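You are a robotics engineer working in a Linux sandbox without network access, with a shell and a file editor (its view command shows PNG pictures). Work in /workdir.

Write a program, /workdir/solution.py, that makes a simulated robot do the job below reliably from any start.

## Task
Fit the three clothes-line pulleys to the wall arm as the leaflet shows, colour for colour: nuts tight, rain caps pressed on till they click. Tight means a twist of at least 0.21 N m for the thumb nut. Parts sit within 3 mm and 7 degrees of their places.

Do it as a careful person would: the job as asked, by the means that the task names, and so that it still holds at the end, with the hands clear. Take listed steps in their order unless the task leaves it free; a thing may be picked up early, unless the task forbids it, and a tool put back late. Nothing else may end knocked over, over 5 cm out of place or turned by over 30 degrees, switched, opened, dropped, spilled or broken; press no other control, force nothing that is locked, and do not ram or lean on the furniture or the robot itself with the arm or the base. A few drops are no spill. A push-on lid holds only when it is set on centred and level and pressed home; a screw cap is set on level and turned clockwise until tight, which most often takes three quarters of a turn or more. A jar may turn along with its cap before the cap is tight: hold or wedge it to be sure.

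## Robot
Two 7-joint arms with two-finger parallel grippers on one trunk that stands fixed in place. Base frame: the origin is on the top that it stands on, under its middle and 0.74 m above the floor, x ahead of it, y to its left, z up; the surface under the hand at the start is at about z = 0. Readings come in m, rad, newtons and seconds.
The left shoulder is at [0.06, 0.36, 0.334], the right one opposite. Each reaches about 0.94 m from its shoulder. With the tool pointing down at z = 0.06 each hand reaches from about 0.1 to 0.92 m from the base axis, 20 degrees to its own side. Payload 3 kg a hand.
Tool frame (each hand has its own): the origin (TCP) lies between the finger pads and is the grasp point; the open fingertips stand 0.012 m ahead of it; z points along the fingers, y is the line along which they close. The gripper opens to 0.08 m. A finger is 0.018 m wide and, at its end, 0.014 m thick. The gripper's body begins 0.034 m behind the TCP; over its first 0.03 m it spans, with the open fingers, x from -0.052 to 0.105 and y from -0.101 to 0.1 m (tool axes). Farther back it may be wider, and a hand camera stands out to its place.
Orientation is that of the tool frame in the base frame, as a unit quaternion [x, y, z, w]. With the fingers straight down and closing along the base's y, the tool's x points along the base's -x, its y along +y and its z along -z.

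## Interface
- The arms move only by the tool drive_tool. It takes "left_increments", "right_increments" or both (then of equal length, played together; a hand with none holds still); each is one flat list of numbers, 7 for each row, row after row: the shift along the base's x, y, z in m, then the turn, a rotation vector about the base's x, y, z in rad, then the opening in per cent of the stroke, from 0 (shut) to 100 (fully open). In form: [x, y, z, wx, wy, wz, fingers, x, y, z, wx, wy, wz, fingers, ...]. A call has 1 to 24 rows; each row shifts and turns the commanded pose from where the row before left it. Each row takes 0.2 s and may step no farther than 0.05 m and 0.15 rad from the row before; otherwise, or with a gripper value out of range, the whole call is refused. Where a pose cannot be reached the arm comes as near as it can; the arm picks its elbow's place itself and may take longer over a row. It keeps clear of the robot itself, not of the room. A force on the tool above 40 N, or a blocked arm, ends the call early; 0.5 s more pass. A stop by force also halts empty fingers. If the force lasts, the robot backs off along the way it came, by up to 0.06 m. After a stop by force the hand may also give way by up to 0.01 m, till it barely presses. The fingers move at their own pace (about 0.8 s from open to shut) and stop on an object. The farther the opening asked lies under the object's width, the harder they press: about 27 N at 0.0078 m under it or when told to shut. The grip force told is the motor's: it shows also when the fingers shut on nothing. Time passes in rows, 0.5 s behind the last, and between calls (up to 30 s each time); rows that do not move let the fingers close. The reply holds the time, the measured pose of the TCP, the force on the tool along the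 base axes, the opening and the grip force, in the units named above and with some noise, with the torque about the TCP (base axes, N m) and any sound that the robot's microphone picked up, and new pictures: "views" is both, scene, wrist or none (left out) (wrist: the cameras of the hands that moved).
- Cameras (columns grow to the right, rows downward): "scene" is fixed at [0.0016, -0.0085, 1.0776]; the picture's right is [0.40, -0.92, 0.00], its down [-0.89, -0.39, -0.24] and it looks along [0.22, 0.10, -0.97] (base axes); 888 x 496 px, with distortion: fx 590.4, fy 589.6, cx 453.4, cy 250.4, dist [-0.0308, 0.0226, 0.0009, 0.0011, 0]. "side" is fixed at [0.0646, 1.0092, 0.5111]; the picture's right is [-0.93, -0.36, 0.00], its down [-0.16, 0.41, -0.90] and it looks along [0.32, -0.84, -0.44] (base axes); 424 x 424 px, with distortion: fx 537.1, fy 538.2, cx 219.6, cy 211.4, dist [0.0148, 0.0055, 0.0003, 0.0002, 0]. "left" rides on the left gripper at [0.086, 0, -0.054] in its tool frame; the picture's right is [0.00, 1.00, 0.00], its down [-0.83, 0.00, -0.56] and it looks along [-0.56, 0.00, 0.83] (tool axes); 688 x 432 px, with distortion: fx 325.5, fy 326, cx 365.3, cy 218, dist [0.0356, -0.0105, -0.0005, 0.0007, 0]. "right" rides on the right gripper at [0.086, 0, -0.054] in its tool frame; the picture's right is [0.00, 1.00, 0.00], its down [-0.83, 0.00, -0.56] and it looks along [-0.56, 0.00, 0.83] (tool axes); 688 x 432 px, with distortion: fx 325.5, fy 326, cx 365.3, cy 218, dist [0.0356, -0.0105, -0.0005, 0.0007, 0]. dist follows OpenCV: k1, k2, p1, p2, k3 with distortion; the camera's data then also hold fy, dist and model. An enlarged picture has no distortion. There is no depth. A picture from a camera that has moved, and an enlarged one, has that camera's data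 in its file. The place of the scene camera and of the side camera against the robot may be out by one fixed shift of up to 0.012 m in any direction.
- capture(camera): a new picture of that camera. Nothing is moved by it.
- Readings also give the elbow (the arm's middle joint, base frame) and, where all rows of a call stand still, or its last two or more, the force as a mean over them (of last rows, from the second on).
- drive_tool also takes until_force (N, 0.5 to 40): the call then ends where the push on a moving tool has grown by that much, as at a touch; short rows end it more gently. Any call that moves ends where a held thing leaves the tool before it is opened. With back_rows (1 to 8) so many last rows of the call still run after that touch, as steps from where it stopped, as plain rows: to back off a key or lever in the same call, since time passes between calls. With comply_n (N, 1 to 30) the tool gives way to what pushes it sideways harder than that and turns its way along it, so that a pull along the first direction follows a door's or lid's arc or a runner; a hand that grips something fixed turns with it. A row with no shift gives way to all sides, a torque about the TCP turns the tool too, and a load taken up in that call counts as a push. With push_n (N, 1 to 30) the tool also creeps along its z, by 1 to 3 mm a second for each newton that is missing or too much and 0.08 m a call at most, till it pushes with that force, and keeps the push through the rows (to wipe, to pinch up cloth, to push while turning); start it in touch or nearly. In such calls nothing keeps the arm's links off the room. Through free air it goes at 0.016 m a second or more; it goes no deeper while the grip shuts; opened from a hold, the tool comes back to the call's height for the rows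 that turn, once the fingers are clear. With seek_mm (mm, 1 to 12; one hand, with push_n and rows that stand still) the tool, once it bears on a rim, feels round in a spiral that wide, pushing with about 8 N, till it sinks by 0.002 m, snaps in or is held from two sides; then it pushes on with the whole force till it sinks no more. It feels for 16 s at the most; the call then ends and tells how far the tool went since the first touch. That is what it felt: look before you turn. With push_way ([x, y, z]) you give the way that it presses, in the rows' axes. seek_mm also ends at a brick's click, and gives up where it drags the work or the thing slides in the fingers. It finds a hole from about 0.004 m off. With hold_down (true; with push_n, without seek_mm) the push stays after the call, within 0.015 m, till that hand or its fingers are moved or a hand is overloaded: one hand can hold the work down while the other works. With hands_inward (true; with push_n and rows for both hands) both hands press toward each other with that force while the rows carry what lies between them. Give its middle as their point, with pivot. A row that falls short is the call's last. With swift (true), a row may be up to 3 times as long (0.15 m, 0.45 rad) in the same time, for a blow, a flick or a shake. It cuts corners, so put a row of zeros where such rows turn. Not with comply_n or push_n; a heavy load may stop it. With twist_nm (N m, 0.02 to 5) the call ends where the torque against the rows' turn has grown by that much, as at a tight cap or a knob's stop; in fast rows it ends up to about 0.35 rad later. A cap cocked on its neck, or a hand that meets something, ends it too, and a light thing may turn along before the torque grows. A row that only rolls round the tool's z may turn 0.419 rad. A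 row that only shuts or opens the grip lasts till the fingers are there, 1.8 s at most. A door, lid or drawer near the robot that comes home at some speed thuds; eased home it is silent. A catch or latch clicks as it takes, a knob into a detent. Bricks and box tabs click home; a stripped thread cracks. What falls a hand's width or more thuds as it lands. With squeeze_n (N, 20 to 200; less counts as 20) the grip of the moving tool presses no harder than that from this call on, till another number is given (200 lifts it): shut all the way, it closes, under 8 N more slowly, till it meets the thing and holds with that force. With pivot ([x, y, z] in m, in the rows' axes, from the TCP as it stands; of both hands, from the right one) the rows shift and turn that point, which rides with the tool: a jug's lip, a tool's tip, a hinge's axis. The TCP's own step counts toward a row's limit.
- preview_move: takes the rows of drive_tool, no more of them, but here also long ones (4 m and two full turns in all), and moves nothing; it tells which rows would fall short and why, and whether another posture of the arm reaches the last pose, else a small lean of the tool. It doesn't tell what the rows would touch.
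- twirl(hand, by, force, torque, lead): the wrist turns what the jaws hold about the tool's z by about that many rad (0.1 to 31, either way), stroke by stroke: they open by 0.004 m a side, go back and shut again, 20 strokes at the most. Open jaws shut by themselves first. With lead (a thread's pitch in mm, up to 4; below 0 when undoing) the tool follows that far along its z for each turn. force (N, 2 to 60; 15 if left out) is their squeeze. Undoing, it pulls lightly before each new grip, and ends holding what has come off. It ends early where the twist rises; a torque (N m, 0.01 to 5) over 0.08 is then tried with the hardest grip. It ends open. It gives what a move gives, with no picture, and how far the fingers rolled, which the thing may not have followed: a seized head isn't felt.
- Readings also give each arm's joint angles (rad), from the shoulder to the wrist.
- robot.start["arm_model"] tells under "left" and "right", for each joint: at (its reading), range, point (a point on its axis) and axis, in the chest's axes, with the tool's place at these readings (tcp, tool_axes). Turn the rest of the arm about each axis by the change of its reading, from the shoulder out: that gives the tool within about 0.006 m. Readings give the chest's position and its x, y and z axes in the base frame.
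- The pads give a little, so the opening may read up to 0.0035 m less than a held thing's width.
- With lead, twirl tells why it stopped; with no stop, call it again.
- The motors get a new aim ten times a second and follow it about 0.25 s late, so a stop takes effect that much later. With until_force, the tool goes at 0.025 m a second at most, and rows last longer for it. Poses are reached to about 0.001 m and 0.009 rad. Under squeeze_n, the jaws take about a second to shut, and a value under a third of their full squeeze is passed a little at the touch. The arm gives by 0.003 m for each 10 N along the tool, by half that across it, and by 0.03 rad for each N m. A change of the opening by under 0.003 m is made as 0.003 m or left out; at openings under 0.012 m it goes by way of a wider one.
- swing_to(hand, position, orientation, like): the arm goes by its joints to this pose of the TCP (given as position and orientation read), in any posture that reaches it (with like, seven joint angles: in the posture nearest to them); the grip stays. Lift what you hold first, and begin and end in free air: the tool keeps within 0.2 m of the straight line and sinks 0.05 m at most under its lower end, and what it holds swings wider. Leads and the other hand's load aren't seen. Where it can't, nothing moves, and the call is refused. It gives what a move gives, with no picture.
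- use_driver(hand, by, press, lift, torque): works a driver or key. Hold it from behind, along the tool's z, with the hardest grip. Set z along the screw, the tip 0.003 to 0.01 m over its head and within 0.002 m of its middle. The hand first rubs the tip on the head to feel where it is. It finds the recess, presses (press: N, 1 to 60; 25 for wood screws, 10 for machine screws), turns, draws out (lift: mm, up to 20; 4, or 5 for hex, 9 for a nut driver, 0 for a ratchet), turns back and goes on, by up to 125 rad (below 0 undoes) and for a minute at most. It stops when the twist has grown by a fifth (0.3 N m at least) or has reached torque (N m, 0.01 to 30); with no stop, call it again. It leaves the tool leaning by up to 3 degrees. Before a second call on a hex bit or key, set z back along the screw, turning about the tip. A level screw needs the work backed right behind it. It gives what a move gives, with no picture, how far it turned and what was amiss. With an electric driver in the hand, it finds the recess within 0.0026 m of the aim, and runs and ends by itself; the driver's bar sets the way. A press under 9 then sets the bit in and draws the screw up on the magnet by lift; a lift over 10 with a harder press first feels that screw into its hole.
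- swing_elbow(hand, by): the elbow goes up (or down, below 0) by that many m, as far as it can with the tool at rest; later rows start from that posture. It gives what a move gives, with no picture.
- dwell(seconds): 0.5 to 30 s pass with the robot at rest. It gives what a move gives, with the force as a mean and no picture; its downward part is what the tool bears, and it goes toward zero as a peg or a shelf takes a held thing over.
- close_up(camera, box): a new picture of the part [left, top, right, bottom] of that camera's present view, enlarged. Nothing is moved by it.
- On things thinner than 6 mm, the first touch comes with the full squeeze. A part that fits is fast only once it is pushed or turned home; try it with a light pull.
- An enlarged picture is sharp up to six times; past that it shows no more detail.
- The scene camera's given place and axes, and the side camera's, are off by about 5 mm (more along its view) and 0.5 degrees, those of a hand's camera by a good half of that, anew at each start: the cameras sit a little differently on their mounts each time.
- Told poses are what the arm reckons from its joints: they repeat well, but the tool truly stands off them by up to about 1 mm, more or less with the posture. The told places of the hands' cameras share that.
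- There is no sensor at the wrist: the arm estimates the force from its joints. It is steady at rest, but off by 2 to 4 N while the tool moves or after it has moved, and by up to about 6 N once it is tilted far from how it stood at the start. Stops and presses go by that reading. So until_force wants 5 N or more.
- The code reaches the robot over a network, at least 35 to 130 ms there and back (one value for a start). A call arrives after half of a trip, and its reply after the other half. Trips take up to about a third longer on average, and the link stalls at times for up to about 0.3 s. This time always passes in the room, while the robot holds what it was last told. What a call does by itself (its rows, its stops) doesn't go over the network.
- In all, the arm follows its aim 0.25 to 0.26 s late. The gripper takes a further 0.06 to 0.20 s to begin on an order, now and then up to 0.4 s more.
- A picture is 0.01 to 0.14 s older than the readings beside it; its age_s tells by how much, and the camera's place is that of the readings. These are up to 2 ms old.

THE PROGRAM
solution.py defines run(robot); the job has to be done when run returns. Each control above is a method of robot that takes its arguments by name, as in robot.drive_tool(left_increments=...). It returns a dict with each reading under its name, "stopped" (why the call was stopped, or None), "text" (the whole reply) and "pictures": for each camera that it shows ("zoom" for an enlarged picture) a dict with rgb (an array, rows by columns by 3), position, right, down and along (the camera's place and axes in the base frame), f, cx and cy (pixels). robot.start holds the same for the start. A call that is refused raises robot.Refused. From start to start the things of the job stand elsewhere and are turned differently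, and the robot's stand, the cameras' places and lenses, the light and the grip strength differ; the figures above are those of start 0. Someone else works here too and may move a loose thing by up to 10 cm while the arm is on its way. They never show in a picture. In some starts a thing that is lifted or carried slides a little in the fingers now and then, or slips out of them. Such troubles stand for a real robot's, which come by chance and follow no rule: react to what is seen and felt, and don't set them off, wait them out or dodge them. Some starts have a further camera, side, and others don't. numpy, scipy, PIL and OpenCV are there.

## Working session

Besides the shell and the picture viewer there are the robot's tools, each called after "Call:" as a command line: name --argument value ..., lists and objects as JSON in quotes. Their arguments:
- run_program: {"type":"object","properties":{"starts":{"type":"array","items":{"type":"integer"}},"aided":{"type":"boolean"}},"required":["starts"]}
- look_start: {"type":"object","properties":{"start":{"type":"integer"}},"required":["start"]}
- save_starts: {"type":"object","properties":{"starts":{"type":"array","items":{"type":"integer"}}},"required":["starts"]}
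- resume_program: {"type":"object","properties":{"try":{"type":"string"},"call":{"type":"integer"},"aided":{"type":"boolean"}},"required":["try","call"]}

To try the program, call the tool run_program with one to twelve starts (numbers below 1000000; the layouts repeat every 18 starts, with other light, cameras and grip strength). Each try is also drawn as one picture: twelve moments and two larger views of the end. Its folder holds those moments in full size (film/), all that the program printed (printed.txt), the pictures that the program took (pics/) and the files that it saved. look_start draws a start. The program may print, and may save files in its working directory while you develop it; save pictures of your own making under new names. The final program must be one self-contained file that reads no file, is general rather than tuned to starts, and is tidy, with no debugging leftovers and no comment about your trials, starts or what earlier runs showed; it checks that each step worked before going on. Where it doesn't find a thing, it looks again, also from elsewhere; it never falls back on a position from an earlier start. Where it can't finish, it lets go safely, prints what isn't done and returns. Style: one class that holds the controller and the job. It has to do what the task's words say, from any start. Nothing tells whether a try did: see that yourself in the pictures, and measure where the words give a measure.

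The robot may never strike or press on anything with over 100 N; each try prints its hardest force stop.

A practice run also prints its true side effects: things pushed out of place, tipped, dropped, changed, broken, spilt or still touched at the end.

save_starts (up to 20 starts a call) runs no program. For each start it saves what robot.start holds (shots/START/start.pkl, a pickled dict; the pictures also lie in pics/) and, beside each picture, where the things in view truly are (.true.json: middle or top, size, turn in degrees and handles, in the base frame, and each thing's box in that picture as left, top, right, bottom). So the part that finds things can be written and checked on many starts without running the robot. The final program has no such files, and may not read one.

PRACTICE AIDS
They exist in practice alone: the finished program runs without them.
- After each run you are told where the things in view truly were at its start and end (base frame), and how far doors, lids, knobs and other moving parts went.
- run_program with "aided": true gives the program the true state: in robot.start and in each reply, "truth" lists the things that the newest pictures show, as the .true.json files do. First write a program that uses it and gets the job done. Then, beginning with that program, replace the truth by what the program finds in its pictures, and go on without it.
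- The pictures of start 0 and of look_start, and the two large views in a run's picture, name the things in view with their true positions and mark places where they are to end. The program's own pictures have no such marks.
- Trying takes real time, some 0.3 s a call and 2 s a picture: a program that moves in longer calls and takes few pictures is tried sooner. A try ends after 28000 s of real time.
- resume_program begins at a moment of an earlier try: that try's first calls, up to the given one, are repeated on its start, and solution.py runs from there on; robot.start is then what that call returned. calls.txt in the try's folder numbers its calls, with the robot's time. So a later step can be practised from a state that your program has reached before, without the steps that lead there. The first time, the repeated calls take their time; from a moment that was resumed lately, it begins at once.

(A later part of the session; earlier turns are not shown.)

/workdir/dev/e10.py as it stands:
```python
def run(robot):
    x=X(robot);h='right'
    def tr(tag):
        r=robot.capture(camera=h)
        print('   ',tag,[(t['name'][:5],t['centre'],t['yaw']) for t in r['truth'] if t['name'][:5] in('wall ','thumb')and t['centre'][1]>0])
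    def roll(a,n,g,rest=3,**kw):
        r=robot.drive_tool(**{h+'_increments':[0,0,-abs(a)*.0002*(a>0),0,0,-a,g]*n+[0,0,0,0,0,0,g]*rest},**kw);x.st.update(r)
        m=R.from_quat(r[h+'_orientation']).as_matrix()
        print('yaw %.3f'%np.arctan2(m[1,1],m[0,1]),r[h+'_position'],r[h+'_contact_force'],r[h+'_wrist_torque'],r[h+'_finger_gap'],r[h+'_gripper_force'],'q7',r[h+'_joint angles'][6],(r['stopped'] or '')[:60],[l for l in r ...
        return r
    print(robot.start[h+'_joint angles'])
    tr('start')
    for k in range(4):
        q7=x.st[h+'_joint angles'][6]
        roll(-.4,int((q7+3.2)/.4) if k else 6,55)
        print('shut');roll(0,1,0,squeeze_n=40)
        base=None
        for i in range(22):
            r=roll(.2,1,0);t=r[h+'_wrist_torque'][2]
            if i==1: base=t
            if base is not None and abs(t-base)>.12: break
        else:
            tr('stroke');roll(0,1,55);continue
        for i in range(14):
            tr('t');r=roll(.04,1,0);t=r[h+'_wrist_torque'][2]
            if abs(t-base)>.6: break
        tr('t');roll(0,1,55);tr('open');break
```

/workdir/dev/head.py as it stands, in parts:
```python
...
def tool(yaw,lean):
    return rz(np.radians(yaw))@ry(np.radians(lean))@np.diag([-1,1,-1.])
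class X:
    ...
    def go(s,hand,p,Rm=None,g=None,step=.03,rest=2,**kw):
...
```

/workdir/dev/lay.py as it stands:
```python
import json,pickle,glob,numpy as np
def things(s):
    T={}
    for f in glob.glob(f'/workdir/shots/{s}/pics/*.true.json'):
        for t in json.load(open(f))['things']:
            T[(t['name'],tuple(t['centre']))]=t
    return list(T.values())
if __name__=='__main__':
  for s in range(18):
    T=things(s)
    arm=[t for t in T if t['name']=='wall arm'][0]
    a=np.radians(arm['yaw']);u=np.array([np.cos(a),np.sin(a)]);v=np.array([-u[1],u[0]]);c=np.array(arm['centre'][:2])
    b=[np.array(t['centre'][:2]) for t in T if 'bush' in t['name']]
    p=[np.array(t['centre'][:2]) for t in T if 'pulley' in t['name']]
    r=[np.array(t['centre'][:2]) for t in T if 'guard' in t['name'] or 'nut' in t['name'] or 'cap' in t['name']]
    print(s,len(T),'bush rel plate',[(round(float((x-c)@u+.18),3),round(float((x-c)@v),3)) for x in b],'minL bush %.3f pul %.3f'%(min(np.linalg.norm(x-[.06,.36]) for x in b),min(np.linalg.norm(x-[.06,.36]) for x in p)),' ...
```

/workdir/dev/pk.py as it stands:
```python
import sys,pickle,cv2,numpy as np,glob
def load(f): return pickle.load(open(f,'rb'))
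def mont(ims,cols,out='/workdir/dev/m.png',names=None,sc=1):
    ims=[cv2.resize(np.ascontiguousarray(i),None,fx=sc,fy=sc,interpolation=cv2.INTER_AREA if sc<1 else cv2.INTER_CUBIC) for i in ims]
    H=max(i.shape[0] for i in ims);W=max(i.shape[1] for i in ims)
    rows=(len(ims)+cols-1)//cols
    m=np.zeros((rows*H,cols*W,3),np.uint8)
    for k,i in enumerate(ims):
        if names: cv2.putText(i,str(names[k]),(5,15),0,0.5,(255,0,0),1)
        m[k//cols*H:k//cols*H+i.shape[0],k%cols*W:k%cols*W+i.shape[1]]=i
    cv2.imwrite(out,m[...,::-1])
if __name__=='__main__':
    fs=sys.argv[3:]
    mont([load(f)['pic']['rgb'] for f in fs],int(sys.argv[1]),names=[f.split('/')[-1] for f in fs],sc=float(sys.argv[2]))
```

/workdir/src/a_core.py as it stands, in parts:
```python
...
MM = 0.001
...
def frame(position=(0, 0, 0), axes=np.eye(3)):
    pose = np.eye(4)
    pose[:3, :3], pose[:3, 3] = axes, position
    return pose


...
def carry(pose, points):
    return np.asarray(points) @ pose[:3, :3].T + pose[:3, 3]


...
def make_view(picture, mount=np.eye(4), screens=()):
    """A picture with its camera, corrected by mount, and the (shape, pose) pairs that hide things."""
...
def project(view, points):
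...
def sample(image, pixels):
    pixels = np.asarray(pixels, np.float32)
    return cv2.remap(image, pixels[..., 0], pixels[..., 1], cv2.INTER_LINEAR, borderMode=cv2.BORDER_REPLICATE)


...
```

Call:
resume_program --try "008_start3" --call 123 --aided true

```text
start 3: the program ran to its end; ended at 316 s after 37 calls; force stops 0; side effects: none; picture: runs/010_start3/film.png
truly, at the start (base frame, m): wall arm middle [0.335, 0.17, 0.034], turned -90.0 degrees; axle bush middle [0.253, 0.428, 0.016], turned -90.0 degrees; green pulley middle [0.437, 0.515, 0.013], turned -90.0 degrees; line guard middle [0.236, -0.119, 0.02], turned 2.0 degrees; axle bush middle [0.345, 0.428, 0.016], turned -90.0 degrees; red pulley middle [0.253, 0.515, 0.013], turned -90.0 degrees; line guard middle [0.336, -0.115, 0.02], turned 2.0 degrees; axle bush middle [0.437, 0.428, 0.016], turned -90.0 degrees; blue pulley middle [0.345, 0.515, 0.013], turned -90.0 degrees; line guard middle [0.435, -0.111, 0.02], turned 2.0 degrees; thumb nut middle [0.246, -0.179, 0.011], turned -88.0 degrees; rain cap middle [0.248, -0.233, 0.013], turned -88.0 degrees; thumb nut middle [0.338, -0.175, 0.011], turned -88.0 degrees; rain cap middle [0.34, -0.229, 0.013], turned -88.0 degrees; thumb nut middle [0.43, -0.171, 0.011], turned -88.0 degrees; rain cap middle [0.432, -0.225, 0.013], turned -88.0 degrees
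truly, at the end (base frame, m): wall arm middle [0.335, 0.169, 0.034], turned -90.0 degrees; axle bush middle [0.253, 0.428, 0.016], turned -90.0 degrees; green pulley middle [0.335, 0.144, 0.027], turned -106.0 degrees; line guard middle [0.236, -0.119, 0.02], turned 2.0 degrees; axle bush middle [0.345, 0.428, 0.016], turned -90.0 degrees; red pulley middle [0.253, 0.515, 0.013], turned -90.0 degrees; line guard middle [0.336, -0.115, 0.02], turned 2.0 degrees; blue pulley middle [0.345, 0.515, 0.013], turned -90.0 degrees; line guard middle [0.335, 0.145, 0.025], turned -90.0 degrees; thumb nut middle [0.246, -0.179, 0.011], turned -88.0 degrees; rain cap middle [0.248, -0.233, 0.013], turned -88.0 degrees; thumb nut middle [0.338, -0.175, 0.011], turned -88.0 degrees; thumb nut middle [0.335, 0.144, 0.05], turned -147.0 degrees; rain cap middle [0.432, -0.225, 0.013], turned -88.0 degrees; pulley leaflet middle [0.623, 0.06, 0.133], turned -90.0 degrees; yellow parts tray middle [0.345, 0.48, 0.007], turned -90.0 degrees
0.335, 0.169, 0.034], -90.0), ('thumb', [0.335, 0.144, 0.05], -120.0)]
yaw -1.543 [0.3345, 0.1442, 0.0556] [-1.0, -0.9, 1.3] [-0.08, -0.13, 0.15] 0.029 43.7 q7 -1.7  []
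    t [('wall ', [0.335, 0.169, 0.034], -90.0), ('thumb', [0.335, 0.144, 0.05], -122.0)]
yaw -1.585 [0.3345, 0.1442, 0.0555] [-0.2, -1.3, 0.6] [0.08, -0.11, 0.08] 0.029 43.2 q7 -1.663  []
    t [('wall ', [0.335, 0.169, 0.034], -90.0), ('thumb', [0.335, 0.144, 0.05], -124.0)]
yaw -1.619 [0.3345, 0.1442, 0.0555] [-0.4, -1.1, 0.0] [0.08, -0.07, 0.12] 0.029 42.6 q7 -1.632  []
    t [('wall ', [0.335, 0.169, 0.034], -90.0), ('thumb', [0.335, 0.144, 0.05], -126.0)]
yaw -1.661 [0.3345, 0.1442, 0.0555] [0.3, -0.2, -0.2] [-0.05, 0.04, 0.12] 0.029 43.6 q7 -1.597  []
    t [('wall ', [0.335, 0.169, 0.034], -90.0), ('thumb', [0.335, 0.144, 0.05], -129.0)]
yaw -1.707 [0.3345, 0.1442, 0.0555] [0.4, -0.3, 0.8] [-0.12, -0.02, 0.02] 0.029 42.9 q7 -1.555  []
    t [('wall ', [0.335, 0.169, 0.034], -90.0), ('thumb', [0.335, 0.144, 0.05], -131.0)]
yaw -1.747 [0.3345, 0.1443, 0.0555] [1.1, -0.9, 0.8] [0.0, -0.04, 0.14] 0.029 42.8 q7 -1.52  []
    t [('wall ', [0.335, 0.169, 0.034], -90.0), ('thumb', [0.335, 0.144, 0.05], -134.0)]
yaw -1.781 [0.3345, 0.1443, 0.0555] [1.3, -0.2, 0.8] [0.06, 0.15, 0.1] 0.029 42.5 q7 -1.489  []
    t [('wall ', [0.335, 0.169, 0.034], -90.0), ('thumb', [0.335, 0.144, 0.05], -136.0)]
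yaw -1.821 [0.3345, 0.1443, 0.0555] [1.0, -0.4, 0.9] [0.04, 0.01, 0.21] 0.029 43.1 q7 -1.456  []
    t [('wall ', [0.335, 0.169, 0.034], -90.0), ('thumb', [0.335, 0.144, 0.05], -138.0)]
yaw -1.868 [0.3345, 0.1443, 0.0555] [0.2, -0.5, 0.8] [-0.05, 0.01, 0.08] 0.029 43.3 q7 -1.414  []
    t [('wall ', [0.335, 0.169, 0.034], -90.0), ('thumb', [0.335, 0.144, 0.05], -141.0)]
yaw -1.906 [0.3345, 0.1443, 0.0555] [0.1, -1.2, 0.5] [0.26, 0.0, 0.05] 0.029 42.1 q7 -1.381  []
    t [('wall ', [0.335, 0.169, 0.034], -90.0), ('thumb', [0.335, 0.144, 0.05], -143.0)]
yaw -1.941 [0.3345, 0.1443, 0.0555] [0.2, -1.1, 0.1] [0.14, 0.02, -0.02] 0.029 42.9 q7 -1.349  []
    t [('wall ', [0.335, 0.169, 0.034], -90.0), ('thumb', [0.335, 0.144, 0.05], -145.0)]
yaw -1.980 [0.3345, 0.1443, 0.0555] [0.1, -0.7, 0.1] [-0.02, 0.03, 0.09] 0.029 42.8 q7 -1.316  []
    t [('wall ', [0.335, 0.169, 0.034], -90.0), ('thumb', [0.335, 0.144, 0.05], -147.0)]
yaw -1.986 [0.3345, 0.1443, 0.0554] [0.2, -1.4, 0.0] [0.18, 0.05, 0.13] 0.044 0.0 q7 -1.311  []
    open [('wall ', [0.335, 0.169, 0.034], -90.0), ('thumb', [0.335, 0.144, 0.05], -147.0)]
```

```bash
cd /workdir; cut -c1-200 runs/010_start3/printed.txt
```

```text
[0.859, 0.55, 0.201, 2.114, -0.232, 0.49, -0.253]
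    start [('wall ', [0.335, 0.169, 0.034], -90.0), ('thumb', [0.335, 0.144, 0.05], -81.0)]
yaw -0.824 [0.3346, 0.144, 0.0557] [0.1, -0.2, 0.9] [-0.02, 0.06, 0.15] 0.0449 0.1 q7 -2.342  []
shut
yaw -0.824 [0.3346, 0.1439, 0.0557] [0.0, -0.2, 1.2] [-0.04, 0.06, 0.11] 0.029 42.9 q7 -2.342  []
yaw -1.022 [0.3346, 0.144, 0.0557] [0.0, 0.5, -0.6] [-0.01, -0.04, 0.0] 0.029 43.0 q7 -2.164  []
yaw -1.223 [0.3345, 0.1441, 0.0556] [-0.4, 0.0, 0.7] [0.03, -0.03, 0.09] 0.029 42.6 q7 -1.984  []
yaw -1.427 [0.3345, 0.1441, 0.0556] [0.6, -0.8, 0.4] [0.09, -0.02, -0.06] 0.029 42.5 q7 -1.803  []
    t [('wall ', [0.335, 0.169, 0.034], -90.0), ('thumb', [0.335, 0.144, 0.05], -115.0)]
yaw -1.463 [0.3345, 0.1442, 0.0556] [0.6, -0.8, 0.0] [0.13, 0.14, 0.12] 0.029 42.9 q7 -1.772  []
    t [('wall ', [0.335, 0.169, 0.034], -90.0), ('thumb', [0.335, 0.144, 0.05], -117.0)]
yaw -1.503 [0.3345, 0.1442, 0.0556] [0.1, -0.2, 0.4] [0.13, 0.03, 0.2] 0.029 42.6 q7 -1.737  []
    t [('wall ', [0.335, 0.169, 0.034], -90.0), ('thumb', [0.335, 0.144, 0.05], -120.0)]
yaw -1.543 [0.3345, 0.1442, 0.0556] [-1.0, -0.9, 1.3] [-0.08, -0.13, 0.15] 0.029 43.7 q7 -1.7  []
    t [('wall ', [0.335, 0.169, 0.034], -90.0), ('thumb', [0.335, 0.144, 0.05], -122.0)]
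yaw -1.585 [0.3345, 0.1442, 0.0555] [-0.2, -1.3, 0.6] [0.08, -0.11, 0.08] 0.029 43.2 q7 -1.663  []
    t [('wall ', [0.335, 0.169, 0.034], -90.0), ('thumb', [0.335, 0.144, 0.05], -124.0)]
yaw -1.619 [0.3345, 0.1442, 0.0555] [-0.4, -1.1, 0.0] [0.08, -0.07, 0.12] 0.029 42.6 q7 -1.632  []
    t [('wall ', [0.335, 0.169, 0.034], -90.0), ('thumb', [0.335, 0.144, 0.05], -126.0)]
yaw -1.661 [0.3345, 0.1442, 0.0555] [0.3, -0.2, -0.2] [-0.05, 0.04, 0.12] 0.029 43.6 q7 -1.597  []
    t [('wall ', [0.335, 0.169, 0.034], -90.0), ('thumb', [0.335, 0.144, 0.05], -129.0)]
yaw -1.707 [0.3345, 0.1442, 0.0555] [0.4, -0.3, 0.8] [-0.12, -0.02, 0.02] 0.029 42.9 q7 -1.555  []
    t [('wall ', [0.335, 0.169, 0.034], -90.0), ('thumb', [0.335, 0.144, 0.05], -131.0)]
yaw -1.747 [0.3345, 0.1443, 0.0555] [1.1, -0.9, 0.8] [0.0, -0.04, 0.14] 0.029 42.8 q7 -1.52  []
    t [('wall ', [0.335, 0.169, 0.034], -90.0), ('thumb', [0.335, 0.144, 0.05], -134.0)]
yaw -1.781 [0.3345, 0.1443, 0.0555] [1.3, -0.2, 0.8] [0.06, 0.15, 0.1] 0.029 42.5 q7 -1.489  []
    t [('wall ', [0.335, 0.169, 0.034], -90.0), ('thumb', [0.335, 0.144, 0.05], -136.0)]
yaw -1.821 [0.3345, 0.1443, 0.0555] [1.0, -0.4, 0.9] [0.04, 0.01, 0.21] 0.029 43.1 q7 -1.456  []
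    t [('wall ', [0.335, 0.169, 0.034], -90.0), ('thumb', [0.335, 0.144, 0.05], -138.0)]
yaw -1.868 [0.3345, 0.1443, 0.0555] [0.2, -0.5, 0.8] [-0.05, 0.01, 0.08] 0.029 43.3 q7 -1.414  []
    t [('wall ', [0.335, 0.169, 0.034], -90.0), ('thumb', [0.335, 0.144, 0.05], -141.0)]
yaw -1.906 [0.3345, 0.1443, 0.0555] [0.1, -1.2, 0.5] [0.26, 0.0, 0.05] 0.029 42.1 q7 -1.381  []
    t [('wall ', [0.335, 0.169, 0.034], -90.0), ('thumb', [0.335, 0.144, 0.05], -143.0)]
yaw -1.941 [0.3345, 0.1443, 0.0555] [0.2, -1.1, 0.1] [0.14, 0.02, -0.02] 0.029 42.9 q7 -1.349  []
    t [('wall ', [0.335, 0.169, 0.034], -90.0), ('thumb', [0.335, 0.144, 0.05], -145.0)]
yaw -1.980 [0.3345, 0.1443, 0.0555] [0.1, -0.7, 0.1] [-0.02, 0.03, 0.09] 0.029 42.8 q7 -1.316  []
    t [('wall ', [0.335, 0.169, 0.034], -90.0), ('thumb', [0.335, 0.144, 0.05], -147.0)]
yaw -1.986 [0.3345, 0.1443, 0.0554] [0.2, -1.4, 0.0] [0.18, 0.05, 0.13] 0.044 0.0 q7 -1.311  []
    open [('wall ', [0.335, 0.169, 0.034], -90.0), ('thumb', [0.335, 0.144, 0.05], -147.0)]
```

```bash
cd /workdir; python3 - <<'EOF'
s=open('dev/e10.py').read()
a=s.index("    for k in range(4):")
s=s[:a]+"""    for k in range(4):
        q7=x.st[h+'_joint angles'][6]
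        roll(-.4,int((q7+3.3)/.4),55)
        print('shut');roll(0,1,0,squeeze_n=60)
        for i in range(24):
            r=roll(.2,1,0);t=r[h+'_wrist_torque'][2]
            if abs(t-.1)>.2: break
        else:
            tr('stroke');roll(0,1,55);continue
        for i in range(20):
            tr('t');r=roll(.05,1,0);t=r[h+'_wrist_torque'][2]
            if abs(t-.1)>.9: break
        tr('t');roll(0,1,55);tr('open');break
"""
s=s.replace("r[h+'_position'],r[h+'_contact_force'],r[h+'_wrist_torque'],r[h+'_finger_gap'],r[h+'_gripper_force'],'q7',r[h+'_joint angles'][6],","r[h+'_position'][2],r[h+'_contact_force'],r[h+'_wrist_torque'][2],r[h+'_finger_gap'],")
open('dev/e11.py','w').write(s)
EOF
cat dev/head.py dev/e11.py > solution.py; tail -2 runs/010_start3/calls.txt
```

```text
159 315.7 s drive_tool
160 315.7 s capture
```

Call:
resume_program --try "010_start3" --call 159 --aided true

```text
start 3: the program ran to its end; ended at 449 s after 115 calls; force stops 0; side effects: none; picture: runs/011_start3/film.png
truly, at the start (base frame, m): wall arm middle [0.335, 0.17, 0.034], turned -90.0 degrees; axle bush middle [0.253, 0.428, 0.016], turned -90.0 degrees; green pulley middle [0.437, 0.515, 0.013], turned -90.0 degrees; line guard middle [0.236, -0.119, 0.02], turned 2.0 degrees; axle bush middle [0.345, 0.428, 0.016], turned -90.0 degrees; red pulley middle [0.253, 0.515, 0.013], turned -90.0 degrees; line guard middle [0.336, -0.115, 0.02], turned 2.0 degrees; axle bush middle [0.437, 0.428, 0.016], turned -90.0 degrees; blue pulley middle [0.345, 0.515, 0.013], turned -90.0 degrees; line guard middle [0.435, -0.111, 0.02], turned 2.0 degrees; thumb nut middle [0.246, -0.179, 0.011], turned -88.0 degrees; rain cap middle [0.248, -0.233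, 0.013], turned -88.0 degrees; thumb nut middle [0.338, -0.175, 0.011], turned -88.0 degrees; rain cap middle [0.34, -0.229, 0.013], turned -88.0 degrees; thumb nut middle [0.43, -0.171, 0.011], turned -88.0 degrees; rain cap middle [0.432, -0.225, 0.013], turned -88.0 degrees
truly, at the end (base frame, m): wall arm middle [0.334, 0.168, 0.034], turned -91.0 degrees; axle bush middle [0.253, 0.428, 0.016], turned -90.0 degrees; green pulley middle [0.334, 0.144, 0.027], turned -108.0 degrees; line guard middle [0.236, -0.119, 0.02], turned 2.0 degrees; axle bush middle [0.345, 0.428, 0.016], turned -90.0 degrees; red pulley middle [0.253, 0.515, 0.013], turned -90.0 degrees; blue pulley middle [0.345, 0.515, 0.013], turned -90.0 degrees; line guard middle [0.334, 0.144, 0.025], turned -92.0 degrees; rain cap middle [0.248, -0.233, 0.013], turned -88.0 degrees; thumb nut middle [0.334, 0.143, 0.048], turned -115.0 degrees; pulley leaflet middle [0.623, 0.06, 0.133], turned -90.0 degrees; yellow parts tray middle [0.345, 0.48, 0.007], turned -90.0 degrees; yellow spares tray middle [0.338, -0.167, 0.007], turned -88.0 degrees
3, 0.0, 0.5] 0.4 0.029  []
    t [('wall ', [0.335, 0.169, 0.034], -91.0), ('thumb', [0.334, 0.144, 0.048], -112.0)]
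yaw 2.653 0.0553 [1.2, 1.1, 0.2] -0.04 0.0288  []
    t [('wall ', [0.335, 0.169, 0.034], -91.0), ('thumb', [0.334, 0.144, 0.048], -112.0)]
yaw 2.597 0.0553 [1.1, 0.8, -0.1] -0.11 0.0286  []
    t [('wall ', [0.335, 0.169, 0.034], -91.0), ('thumb', [0.334, 0.144, 0.048], -112.0)]
yaw 2.552 0.0553 [0.7, 0.4, 0.2] 0.05 0.0284  []
    t [('wall ', [0.335, 0.169, 0.034], -91.0), ('thumb', [0.334, 0.144, 0.048], -112.0)]
yaw 2.506 0.0553 [1.3, 0.4, -0.2] 0.17 0.0284  []
    t [('wall ', [0.335, 0.169, 0.034], -91.0), ('thumb', [0.334, 0.144, 0.048], -112.0)]
yaw 2.462 0.0553 [-0.3, -0.6, 2.1] 0.45 0.0284  []
    t [('wall ', [0.335, 0.169, 0.034], -91.0), ('thumb', [0.334, 0.144, 0.048], -112.0)]
yaw 2.416 0.0553 [-0.7, -1.3, 2.5] 0.43 0.0284  []
    t [('wall ', [0.334, 0.169, 0.034], -91.0), ('thumb', [0.334, 0.144, 0.048], -113.0)]
yaw 2.359 0.0553 [1.3, 0.0, 1.1] 0.41 0.0286  []
    t [('wall ', [0.334, 0.169, 0.034], -91.0), ('thumb', [0.334, 0.144, 0.048], -113.0)]
yaw 2.309 0.0553 [1.0, 1.3, 1.8] 0.48 0.0288  []
    t [('wall ', [0.334, 0.169, 0.034], -91.0), ('thumb', [0.334, 0.144, 0.048], -114.0)]
yaw 2.259 0.0553 [-2.1, -0.7, 0.8] 0.31 0.029  []
    t [('wall ', [0.334, 0.168, 0.034], -91.0), ('thumb', [0.334, 0.143, 0.048], -114.0)]
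yaw 2.207 0.0553 [0.8, -0.4, -0.4] 0.25 0.029  []
    t [('wall ', [0.334, 0.168, 0.034], -91.0), ('thumb', [0.334, 0.143, 0.048], -114.0)]
yaw 2.157 0.0553 [-0.3, -1.2, 0.1] 0.11 0.029  []
    t [('wall ', [0.334, 0.168, 0.034], -91.0), ('thumb', [0.334, 0.144, 0.048], -114.0)]
yaw 2.107 0.0553 [1.3, -0.9, -0.4] 0.09 0.0288  []
    t [('wall ', [0.334, 0.168, 0.034], -91.0), ('thumb', [0.334, 0.144, 0.048], -115.0)]
yaw 2.052 0.0553 [0.2, -1.2, 0.4] 0.26 0.0286  []
    t [('wall ', [0.334, 0.168, 0.034], -91.0), ('thumb', [0.334, 0.144, 0.048], -115.0)]
yaw 2.000 0.0553 [-0.3, -0.4, 0.6] 0.09 0.0286  []
    t [('wall ', [0.334, 0.168, 0.034], -91.0), ('thumb', [0.334, 0.144, 0.048], -115.0)]
yaw 1.953 0.0553 [0.8, 1.2, 0.1] -0.04 0.0284  []
    t [('wall ', [0.334, 0.168, 0.034], -91.0), ('thumb', [0.334, 0.144, 0.048], -115.0)]
yaw 1.908 0.0553 [1.3, 1.6, 0.1] 0.44 0.0284  []
    t [('wall ', [0.334, 0.168, 0.034], -91.0), ('thumb', [0.334, 0.143, 0.048], -115.0)]
yaw 1.896 0.0553 [0.7, 0.3, 0.0] 0.09 0.0442  []
    open [('wall ', [0.334, 0.168, 0.034], -91.0), ('thumb', [0.334, 0.143, 0.048], -115.0)]
```

```bash
cd /workdir; cut -c1-200 runs/011_start3/printed.txt
```

```text
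[0.581, 0.607, 0.466, 2.093, -0.51, 0.548, -1.311]
    start [('wall ', [0.335, 0.169, 0.034], -90.0), ('thumb', [0.335, 0.144, 0.05], -147.0)]
yaw -0.387 0.0558 [0.1, 0.2, 0.8] 0.01 0.044  []
shut
yaw -0.387 0.0558 [0.1, 0.4, 0.8] 0.02 0.029  []
yaw -0.585 0.0557 [0.4, -0.1, -0.9] 0.11 0.029  []
yaw -0.785 0.0557 [0.5, 1.2, 0.7] 0.05 0.029  []
yaw -0.984 0.0557 [0.0, -1.3, 1.4] 0.15 0.029  []
yaw -1.180 0.0556 [0.4, 0.1, 1.0] 0.11 0.029  []
yaw -1.387 0.0556 [-0.8, 0.7, -0.5] 0.11 0.029  []
yaw -1.583 0.0556 [0.6, -0.2, 0.2] 0.05 0.029  []
yaw -1.783 0.0555 [0.5, -1.0, 1.1] 0.09 0.029  []
yaw -1.988 0.0555 [-0.1, -0.2, 0.6] 0.04 0.029  []
yaw -2.185 0.0554 [1.5, 0.3, 0.2] 0.09 0.029  []
yaw -2.383 0.0554 [0.3, 0.2, -0.4] 0.02 0.029  []
yaw -2.579 0.0554 [0.8, 0.2, 0.0] 0.06 0.029  []
yaw -2.782 0.0553 [0.3, -0.5, 0.3] 0.03 0.029  []
yaw -2.986 0.0553 [0.4, 0.0, -0.4] 0.13 0.029  []
yaw 3.098 0.0552 [1.6, -0.8, 1.2] 0.1 0.029  []
yaw 2.903 0.0552 [1.1, -0.3, 0.7] 0.02 0.029  []
yaw 2.697 0.0552 [0.2, 0.1, -0.4] 0.02 0.029  []
yaw 2.500 0.0551 [-0.6, 0.3, 1.3] 0.12 0.029  []
yaw 2.303 0.0553 [1.0, -0.4, -2.2] 0.1 0.029  []
yaw 2.099 0.0551 [0.1, -0.5, -0.9] 0.02 0.029  []
yaw 1.902 0.0553 [0.6, 1.2, -1.6] -0.09 0.029  []
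yaw 1.699 0.0552 [-0.9, 0.9, -1.2] -0.09 0.029  []
yaw 1.499 0.0552 [-1.2, -1.0, -3.0] 0.01 0.029  []
yaw 1.300 0.055 [0.2, 0.6, -2.2] 0.14 0.029  []
yaw 1.098 0.0551 [0.2, -0.9, -2.8] 0.01 0.0288  []
    stroke [('wall ', [0.335, 0.169, 0.034], -90.0), ('thumb', [0.335, 0.144, 0.05], -63.0)]
yaw 1.098 0.0555 [0.4, -0.2, 1.1] 0.25 0.044  []
yaw -0.785 0.0557 [-0.8, -0.9, -0.2] 0.05 0.044  []
shut
yaw -0.785 0.0557 [-1.6, -0.8, 0.6] 0.07 0.0286  []
yaw -0.984 0.0557 [-0.3, -0.7, 0.9] 0.04 0.0286  []
yaw -1.182 0.0557 [-0.3, 0.3, 0.5] 0.25 0.0286  []
yaw -1.383 0.0556 [-0.3, -0.6, 0.4] 0.08 0.0286  []
yaw -1.587 0.0556 [-0.4, 0.8, 0.1] 0.14 0.0286  []
yaw -1.783 0.0555 [0.2, 2.2, 0.5] 0.04 0.0286  []
yaw -1.984 0.0555 [-0.2, -2.4, 3.8] 0.02 0.0286  []
yaw -2.185 0.0555 [-1.9, -1.7, 2.8] 0.04 0.0286  []
yaw -2.385 0.0554 [-1.0, 0.4, 0.1] 0.06 0.0286  []
yaw -2.583 0.0554 [1.3, 2.4, 0.4] 0.04 0.0286  []
yaw -2.783 0.0554 [-1.1, -1.8, 3.1] 0.13 0.0286  []
yaw -2.986 0.0553 [-0.2, 0.1, 0.7] 0.08 0.0286  []
yaw 3.099 0.0553 [0.5, 0.1, 0.8] 0.0 0.0286  []
yaw 2.903 0.0553 [0.6, -0.2, 1.3] 0.09 0.0286  []
yaw 2.700 0.0552 [0.0, -0.5, 0.7] 0.12 0.0286  []
yaw 2.495 0.0552 [0.2, 0.0, 0.6] 0.06 0.0286  []
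yaw 2.297 0.055 [1.0, -0.9, 1.1] 0.14 0.0286  []
yaw 2.097 0.055 [-0.8, -0.1, 0.9] 0.11 0.0286  []
yaw 1.902 0.055 [0.3, 0.5, 0.3] -0.06 0.0286  []
yaw 1.699 0.0549 [0.1, 0.8, 1.0] 0.12 0.0286  []
yaw 1.501 0.0549 [0.1, -0.3, 0.4] 0.18 0.0286  []
yaw 1.296 0.0549 [-0.7, -0.9, -1.2] 0.19 0.0286  []
yaw 1.098 0.0548 [-0.4, -1.2, -1.5] 0.07 0.0286  []
yaw 0.898 0.0548 [0.2, -1.4, -0.7] 0.11 0.0286  []
yaw 0.700 0.0549 [0.2, -0.6, -3.0] 0.07 0.0286  []
    stroke [('wall ', [0.335, 0.169, 0.034], -90.0), ('thumb', [0.335, 0.144, 0.048], 24.0)]
yaw 0.700 0.0556 [-0.2, 0.6, 0.3] 0.09 0.0444  []
yaw -0.782 0.0558 [1.0, 0.0, -0.1] 0.13 0.0444  []
shut
yaw -0.782 0.0559 [0.7, 0.8, -0.1] 0.13 0.0286  []
yaw -0.982 0.0558 [-0.7, 0.1, 0.0] -0.1 0.0286  []
yaw -1.180 0.0558 [0.3, 0.2, 0.9] -0.02 0.0286  []
yaw -1.387 0.0558 [-0.6, 0.4, 1.8] 0.1 0.0286  []
yaw -1.583 0.0557 [-1.1, 1.7, 0.4] -0.06 0.0286  []
yaw -1.783 0.0557 [-0.1, -2.0, 1.6] 0.02 0.0286  []
yaw -1.986 0.0557 [0.0, -1.6, 0.5] 0.0 0.0286  []
yaw -2.185 0.0556 [0.5, -0.2, 0.3] 0.1 0.0286  []
yaw -2.383 0.0555 [-0.9, 0.7, 0.1] 0.12 0.0286  []
yaw -2.583 0.0555 [-0.3, 0.5, 0.5] 0.08 0.0286  []
yaw -2.782 0.0554 [1.7, -3.7, -0.2] 0.07 0.0284  []
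yaw -2.973 0.0554 [0.3, 0.5, -0.4] 0.19 0.0284  []
yaw 3.112 0.0554 [0.7, -0.6, -0.6] 0.24 0.0284  []
yaw 2.909 0.0554 [0.7, -0.3, 0.4] 0.38 0.0286  []
    t [('wall ', [0.335, 0.169, 0.034], -91.0), ('thumb', [0.335, 0.144, 0.048], -111.0)]
yaw 2.862 0.0553 [-0.2, 0.5, 1.9] 0.56 0.0288  []
    t [('wall ', [0.335, 0.169, 0.034], -91.0), ('thumb', [0.334, 0.144, 0.048], -111.0)]
yaw 2.808 0.0553 [-0.5, -0.5, 1.1] 0.51 0.029  []
    t [('wall ', [0.335, 0.169, 0.034], -91.0), ('thumb', [0.334, 0.144, 0.048], -111.0)]
yaw 2.755 0.0553 [0.4, 0.3, -0.3] 0.23 0.029  []
    t [('wall ', [0.335, 0.169, 0.034], -91.0), ('thumb', [0.334, 0.144, 0.048], -112.0)]
yaw 2.705 0.0553 [-0.3, 0.0, 0.5] 0.4 0.029  []
    t [('wall ', [0.335, 0.169, 0.034], -91.0), ('thumb', [0.334, 0.144, 0.048], -112.0)]
yaw 2.653 0.0553 [1.2, 1.1, 0.2] -0.04 0.0288  []
    t [('wall ', [0.335, 0.169, 0.034], -91.0), ('thumb', [0.334, 0.144, 0.048], -112.0)]
yaw 2.597 0.0553 [1.1, 0.8, -0.1] -0.11 0.0286  []
    t [('wall ', [0.335, 0.169, 0.034], -91.0), ('thumb', [0.334, 0.144, 0.048], -112.0)]
yaw 2.552 0.0553 [0.7, 0.4, 0.2] 0.05 0.0284  []
    t [('wall ', [0.335, 0.169, 0.034], -91.0), ('thumb', [0.334, 0.144, 0.048], -112.0)]
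yaw 2.506 0.0553 [1.3, 0.4, -0.2] 0.17 0.0284  []
    t [('wall ', [0.335, 0.169, 0.034], -91.0), ('thumb', [0.334, 0.144, 0.048], -112.0)]
yaw 2.462 0.0553 [-0.3, -0.6, 2.1] 0.45 0.0284  []
    t [('wall ', [0.335, 0.169, 0.034], -91.0), ('thumb', [0.334, 0.144, 0.048], -112.0)]
yaw 2.416 0.0553 [-0.7, -1.3, 2.5] 0.43 0.0284  []
    t [('wall ', [0.334, 0.169, 0.034], -91.0), ('thumb', [0.334, 0.144, 0.048], -113.0)]
yaw 2.359 0.0553 [1.3, 0.0, 1.1] 0.41 0.0286  []
    t [('wall ', [0.334, 0.169, 0.034], -91.0), ('thumb', [0.334, 0.144, 0.048], -113.0)]
yaw 2.309 0.0553 [1.0, 1.3, 1.8] 0.48 0.0288  []
    t [('wall ', [0.334, 0.169, 0.034], -91.0), ('thumb', [0.334, 0.144, 0.048], -114.0)]
yaw 2.259 0.0553 [-2.1, -0.7, 0.8] 0.31 0.029  []
    t [('wall ', [0.334, 0.168, 0.034], -91.0), ('thumb', [0.334, 0.143, 0.048], -114.0)]
yaw 2.207 0.0553 [0.8, -0.4, -0.4] 0.25 0.029  []
    t [('wall ', [0.334, 0.168, 0.034], -91.0), ('thumb', [0.334, 0.143, 0.048], -114.0)]
yaw 2.157 0.0553 [-0.3, -1.2, 0.1] 0.11 0.029  []
    t [('wall ', [0.334, 0.168, 0.034], -91.0), ('thumb', [0.334, 0.144, 0.048], -114.0)]
yaw 2.107 0.0553 [1.3, -0.9, -0.4] 0.09 0.0288  []
    t [('wall ', [0.334, 0.168, 0.034], -91.0), ('thumb', [0.334, 0.144, 0.048], -115.0)]
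yaw 2.052 0.0553 [0.2, -1.2, 0.4] 0.26 0.0286  []
    t [('wall ', [0.334, 0.168, 0.034], -91.0), ('thumb', [0.334, 0.144, 0.048], -115.0)]
yaw 2.000 0.0553 [-0.3, -0.4, 0.6] 0.09 0.0286  []
    t [('wall ', [0.334, 0.168, 0.034], -91.0), ('thumb', [0.334, 0.144, 0.048], -115.0)]
yaw 1.953 0.0553 [0.8, 1.2, 0.1] -0.04 0.0284  []
    t [('wall ', [0.334, 0.168, 0.034], -91.0), ('thumb', [0.334, 0.144, 0.048], -115.0)]
yaw 1.908 0.0553 [1.3, 1.6, 0.1] 0.44 0.0284  []
    t [('wall ', [0.334, 0.168, 0.034], -91.0), ('thumb', [0.334, 0.143, 0.048], -115.0)]
yaw 1.896 0.0553 [0.7, 0.3, 0.0] 0.09 0.0442  []
    open [('wall ', [0.334, 0.168, 0.034], -91.0), ('thumb', [0.334, 0.143, 0.048], -115.0)]
```

```bash
cd /workdir; cat > dev/e12.py <<'EOF'
def run(robot):
    x=X(robot);h='left'
    x.go(h,[.45,.25,.33],tool(0,0))
    cam=np.array(robot.start['pictures']['side']['position']);p=np.array([.42,.3,.16]);d=(cam-p)/np.linalg.norm(cam-p)
    z=np.array([0,0,-1.]);z-=d*(z@d);z/=np.linalg.norm(z)
    def side(tag):
        pic=robot.start['pictures']['side'];c=np.array([pic['right'],pic['down'],pic['along']])@(p+[0,0,.1]-cam);u=c[:2]/c[2]*pic['f']+[pic['cx'],pic['cy']]
        r=robot.close_up(camera='side',box=[int(v) for v in np.clip([u[0]-110,u[1]-110,u[0]+110,u[1]+110],0,423)])
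        pickle.dump(dict(pic=r['pictures']['zoom'],st={k:v for k,v in x.st.items() if k!='pictures'}),open(tag+'.pkl','wb'))
    x.go(h,p,np.c_[np.cross(d,z),d,z],rest=4);side('a')
    x.go(h,p,np.c_[-d,np.cross(z,-d),z],rest=4);side('b')
    x.go(h,[.45,.3,.3],tool(0,0))
    h='right';x.go(h,[.42,-.4,.3],tool(0,0),g=20)
    for P,yaw,leans in (([.33,-.5],-30,(0,35,45,55,65)),([.3,-.75],-60,(0,-20,-30,-40))):
        for l in leans:
            x.go(h,P+[.1],tool(yaw,l));x.go(h,P+[.06],tool(yaw,l));x.go(h,P+[0],tool(yaw,l),step=.004,rest=0,until_force=6)
            print('LEAN',l,x.st[h+'_position'],'finger',.012*np.cos(np.radians(l))+.007*abs(np.sin(np.radians(l))))
            x.go(h,P+[.1])
EOF
cat dev/head.py dev/e12.py > solution.py; python3 -c "
import sys;sys.path.insert(0,'dev')
from lay import things
for t in things(0): print(t['name'],t['centre'],t['size'],t['yaw'])" 2>&1 | tail -8
```

```text
blue pulley [0.345, 0.515, 0.013] [0.058, 0.058, 0.018] -90.0
line guard [0.417, -0.113, 0.02] [0.07, 0.024, 0.032] -4.0
thumb nut [0.222, -0.159, 0.011] [0.03, 0.03, 0.014] -94.0
rain cap [0.218, -0.212, 0.013] [0.016, 0.016, 0.017] -94.0
thumb nut [0.314, -0.165, 0.011] [0.03, 0.03, 0.014] -94.0
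rain cap [0.31, -0.219, 0.013] [0.016, 0.016, 0.017] -94.0
thumb nut [0.405, -0.172, 0.011] [0.03, 0.03, 0.014] -94.0
rain cap [0.401, -0.226, 0.013] [0.016, 0.016, 0.017] -94.0
```

View /workdir/start0/pics/000_scene.png

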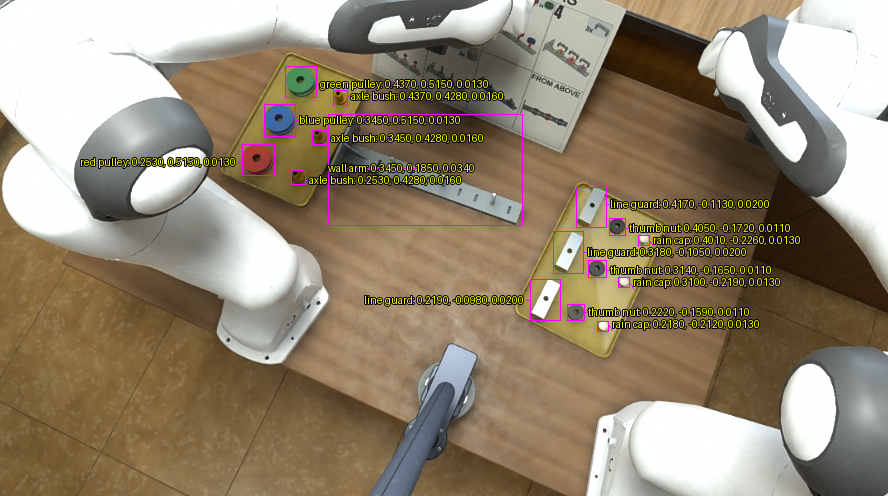

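```bash
cd /workdir; python3 - <<'EOF'
s=open('dev/e12.py').read()
s=s.replace("(([.33,-.5],-30,(0,35,45,55,65)),([.3,-.75],-60,(0,-20,-30,-40)))","(([.49,-.2],0,(0,35,45,55)),([.62,-.2],0,(-20,-30,-40)))").replace("[.42,-.4,.3]","[.5,-.25,.3]")
open('dev/e12.py','w').write(s)
EOF
cat dev/head.py dev/e12.py > solution.py
```

```text
(no output)
```

Call:
run_program --starts '[0]' --aided true

```text
start 0: the program ran to its end; ended at 71 s after 35 calls; force stops 1, the hardest at 40 N; side effects: none; picture: runs/012_start0/film.png
truly, at the start (base frame, m): wall arm middle [0.345, 0.185, 0.034], turned -87.0 degrees; axle bush middle [0.253, 0.428, 0.016], turned -90.0 degrees; green pulley middle [0.437, 0.515, 0.013], turned -90.0 degrees; line guard middle [0.219, -0.098, 0.02], turned -4.0 degrees; axle bush middle [0.345, 0.428, 0.016], turned -90.0 degrees; red pulley middle [0.253, 0.515, 0.013], turned -90.0 degrees; line guard middle [0.318, -0.105, 0.02], turned -4.0 degrees; axle bush middle [0.437, 0.428, 0.016], turned -90.0 degrees; blue pulley middle [0.345, 0.515, 0.013], turned -90.0 degrees; line guard middle [0.417, -0.113, 0.02], turned -4.0 degrees; thumb nut middle [0.222, -0.159, 0.011], turned -94.0 degrees; rain cap middle [0.218, -0.212, 0.013], turned -94.0 degrees; thumb nut middle [0.314, -0.165, 0.011], turned -94.0 degrees; rain cap middle [0.31, -0.219, 0.013], turned -94.0 degrees; thumb nut middle [0.405, -0.172, 0.011], turned -94.0 degrees; rain cap middle [0.401, -0.226, 0.013], turned -94.0 degrees
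truly, at the end (base frame, m): wall arm middle [0.345, 0.185, 0.034], turned -87.0 degrees; axle bush middle [0.253, 0.428, 0.016], turned -90.0 degrees; green pulley middle [0.437, 0.515, 0.013], turned -90.0 degrees; line guard middle [0.219, -0.098, 0.02], turned -4.0 degrees; axle bush middle [0.345, 0.428, 0.016], turned -90.0 degrees; red pulley middle [0.253, 0.515, 0.013], turned -90.0 degrees; line guard middle [0.318, -0.105, 0.02], turned -4.0 degrees; axle bush middle [0.437, 0.428, 0.016], turned -90.0 degrees; blue pulley middle [0.345, 0.515, 0.013], turned -90.0 degrees; line guard middle [0.417, -0.113, 0.02], turned -4.0 degrees; thumb nut middle [0.222, -0.159, 0.011], turned -94.0 degrees; rain cap middle [0.218, -0.212, 0.013], turned -94.0 degrees; thumb nut middle [0.314, -0.165, 0.011], turned -94.0 degrees; rain cap middle [0.31, -0.219, 0.013], turned -94.0 degrees; thumb nut middle [0.405, -0.172, 0.011], turned -94.0 degrees; rain cap middle [0.401, -0.226, 0.013], turned -94.0 degrees
 2.0, -1.2] T [-0.02, -0.09, 0.12] gap 0.0159 0.0 [0.75, 0.63, -0.5, 2.33, -0.34, -0.28, 0.76] None 58.7 ['hardest press of base, trunk or arm so far: 44 N', 'stops so far: 2, the hardest at 40 N']
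go [0.62, -0.2, 0.0] -> [0.6202, -0.1994, 0.0152] F [1.2, 1.7, -0.6] T [-0.03, 0.0, 0.0] gap 0.0159 0.0 [0.74, 0.77, -0.48, 2.28, -0.3, -0.35, 0.77] stopped in row 14 (right hand): the force on the tool changed by as much as was asked; the commanded pose now lies on the row's line, as far along as the tool got 62.0 ['hardest press of base, trunk or arm so far: 44 N', 'stops so far: 2, the hardest at 40 N', "stopped in row 14 (right hand): the force on the tool changed by as much as was asked; the commanded pose now lies on the row's line, as far along as the tool got"]
LEAN -30 [0.6202, -0.1994, 0.0152] finger 0.013892304845413265
go [0.62, -0.2, 0.1] -> [0.6204, -0.2005, 0.0997] F [-0.2, 1.3, -1.3] T [-0.03, -0.26, 0.04] gap 0.0159 0.1 [0.76, 0.51, -0.51, 2.37, -0.34, -0.19, 0.71] None 63.6 ['hardest press of base, trunk or arm so far: 44 N', 'stops so far: 2, the hardest at 40 N']
go [0.62, -0.2, 0.1] -> [0.6193, -0.2002, 0.101] F [0.0, 2.4, -2.4] T [-0.07, -0.3, 0.03] gap 0.0159 0.1 [1.0, 0.65, -0.72, 2.42, -0.18, -0.44, 0.72] None 65.0 ['hardest press of base, trunk or arm so far: 44 N', 'stops so far: 2, the hardest at 40 N']
go [0.62, -0.2, 0.06] -> [0.6201, -0.1994, 0.0588] F [1.4, 2.2, -0.7] T [-0.07, -0.08, 0.11] gap 0.0159 0.0 [0.95, 0.78, -0.65, 2.37, -0.15, -0.52, 0.75] None 66.4 ['hardest press of base, trunk or arm so far: 44 N', 'stops so far: 2, the hardest at 40 N']
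go [0.62, -0.2, 0.0] -> [0.6205, -0.1998, 0.0245] F [0.7, 2.5, -0.8] T [-0.12, -0.12, 0.09] gap 0.0159 0.1 [0.93, 0.89, -0.63, 2.32, -0.14, -0.56, 0.8] stopped in row 11 (right hand): the force on the tool changed by as much as was asked; the commanded pose now lies on the row's line, as far along as the tool got 69.2 ['hardest press of base, trunk or arm so far: 44 N', 'stops so far: 2, the hardest at 40 N', "stopped in row 11 (right hand): the force on the tool changed by as much as was asked; the commanded pose now lies on the row's line, as far along as the tool got"]
LEAN -40 [0.6205, -0.1998, 0.0245] finger 0.01369204658523351
go [0.62, -0.2, 0.1] -> [0.6197, -0.1997, 0.0997] F [2.0, 1.7, -3.9] T [-0.03, -0.26, 0.01] gap 0.0159 0.0 [1.0, 0.65, -0.71, 2.42, -0.18, -0.44, 0.72] None 70.8 ['hardest press of base, trunk or arm so far: 44 N', 'stops so far: 2, the hardest at 40 N']
```

```bash
cd /workdir; grep -B1 LEAN runs/012_start0/printed.txt | cut -c1-200; cd dev; python3 - <<'EOF'
import sys;sys.path.insert(0,'../src')
from a_core import *
import pickle
from pk import mont
ims=[]
for tag,ax in(('a',0),('b',1)):
    d=pickle.load(open('../runs/012_start0/%s.pkl'%tag,'rb'));v=make_view(d['pic']);st=d['st']
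    T=frame(st['left_position'],Rotation.from_quat(st['left_orientation']).as_matrix())
    u,w=np.meshgrid(np.arange(-150,150,.5),np.arange(-260,40,.5))
    P=np.zeros(u.shape+(3,));P[...,ax]=u;P[...,2]=w
    im=sample(v.rgb,project(v,carry(T,P*MM))).copy()
    for k in range(-150,150,50): cv2.line(im,((k+150)*2,0),((k+150)*2,600),(255,0,0) if k else (0,0,255),1)
    for k in (-250,-200,-150,-100,-50,-34,0): cv2.line(im,(0,(k+260)*2),(600,(k+260)*2),(255,0,0) if k else (0,0,255),1)
    ims.append(im)
mont(ims,2)
EOF
```

```text
go [0.49, -0.2, 0.0] -> [0.4901, -0.2002, 0.0125] F [0.2, 1.2, -0.3] T [-0.04, 0.01, 0.14] gap 0.0159 0.0 [0.25, 0.46, 0.08, 2.48, -0.17, 0.2, 0.48] stopped in row 14 (right hand): the force on the to
LEAN 0 [0.4901, -0.2002, 0.0125] finger 0.012
--
go [0.49, -0.2, 0.0] -> [0.4902, -0.1999, 0.0154] F [1.0, -1.5, 1.1] T [0.01, -0.08, -0.09] gap 0.0159 0.1 [0.12, 0.64, 0.18, 2.04, 0.07, 1.06, 0.24] stopped in row 13 (right hand): the force on the t
LEAN 35 [0.4902, -0.1999, 0.0154] finger 0.013844859585925224
--
go [0.49, -0.2, 0.0] -> [0.4903, -0.1998, 0.0151] F [1.2, -2.5, 0.9] T [0.02, -0.22, -0.25] gap 0.0159 0.1 [0.12, 0.74, 0.17, 1.89, 0.09, 1.28, 0.23] stopped in row 13 (right hand): the force on the t
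LEAN 45 [0.4903, -0.1998, 0.0151] finger 0.013435028842544404
--
go [0.49, -0.2, 0.0] -> [0.4801, -0.1997, 0.0443] F [1.8, -2.3, -1.6] T [-0.02, 0.13, -0.32] gap 0.0159 0.1 [0.1, 0.77, 0.18, 1.79, 0.12, 1.52, 0.23] stopped in row 8 (right hand): the arm was blocked
LEAN 55 [0.4801, -0.1997, 0.0443] finger 0.012616981546235497
--
go [0.62, -0.2, 0.0] -> [0.6204, -0.2004, 0.0148] F [-0.2, 1.3, 0.4] T [0.06, -0.05, -0.08] gap 0.0159 0.0 [0.46, 0.67, -0.21, 2.22, -0.33, -0.08, 0.65] stopped in row 14 (right hand): the force on th
LEAN -20 [0.6204, -0.2004, 0.0148] finger 0.013670452452710582
--
go [0.62, -0.2, 0.0] -> [0.6202, -0.1994, 0.0152] F [1.2, 1.7, -0.6] T [-0.03, 0.0, 0.0] gap 0.0159 0.0 [0.74, 0.77, -0.48, 2.28, -0.3, -0.35, 0.77] stopped in row 14 (right hand): the force on the to
LEAN -30 [0.6202, -0.1994, 0.0152] finger 0.013892304845413265
--
go [0.62, -0.2, 0.0] -> [0.6205, -0.1998, 0.0245] F [0.7, 2.5, -0.8] T [-0.12, -0.12, 0.09] gap 0.0159 0.1 [0.93, 0.89, -0.63, 2.32, -0.14, -0.56, 0.8] stopped in row 11 (right hand): the force on the
LEAN -40 [0.6205, -0.1998, 0.0245] finger 0.01369204658523351
```

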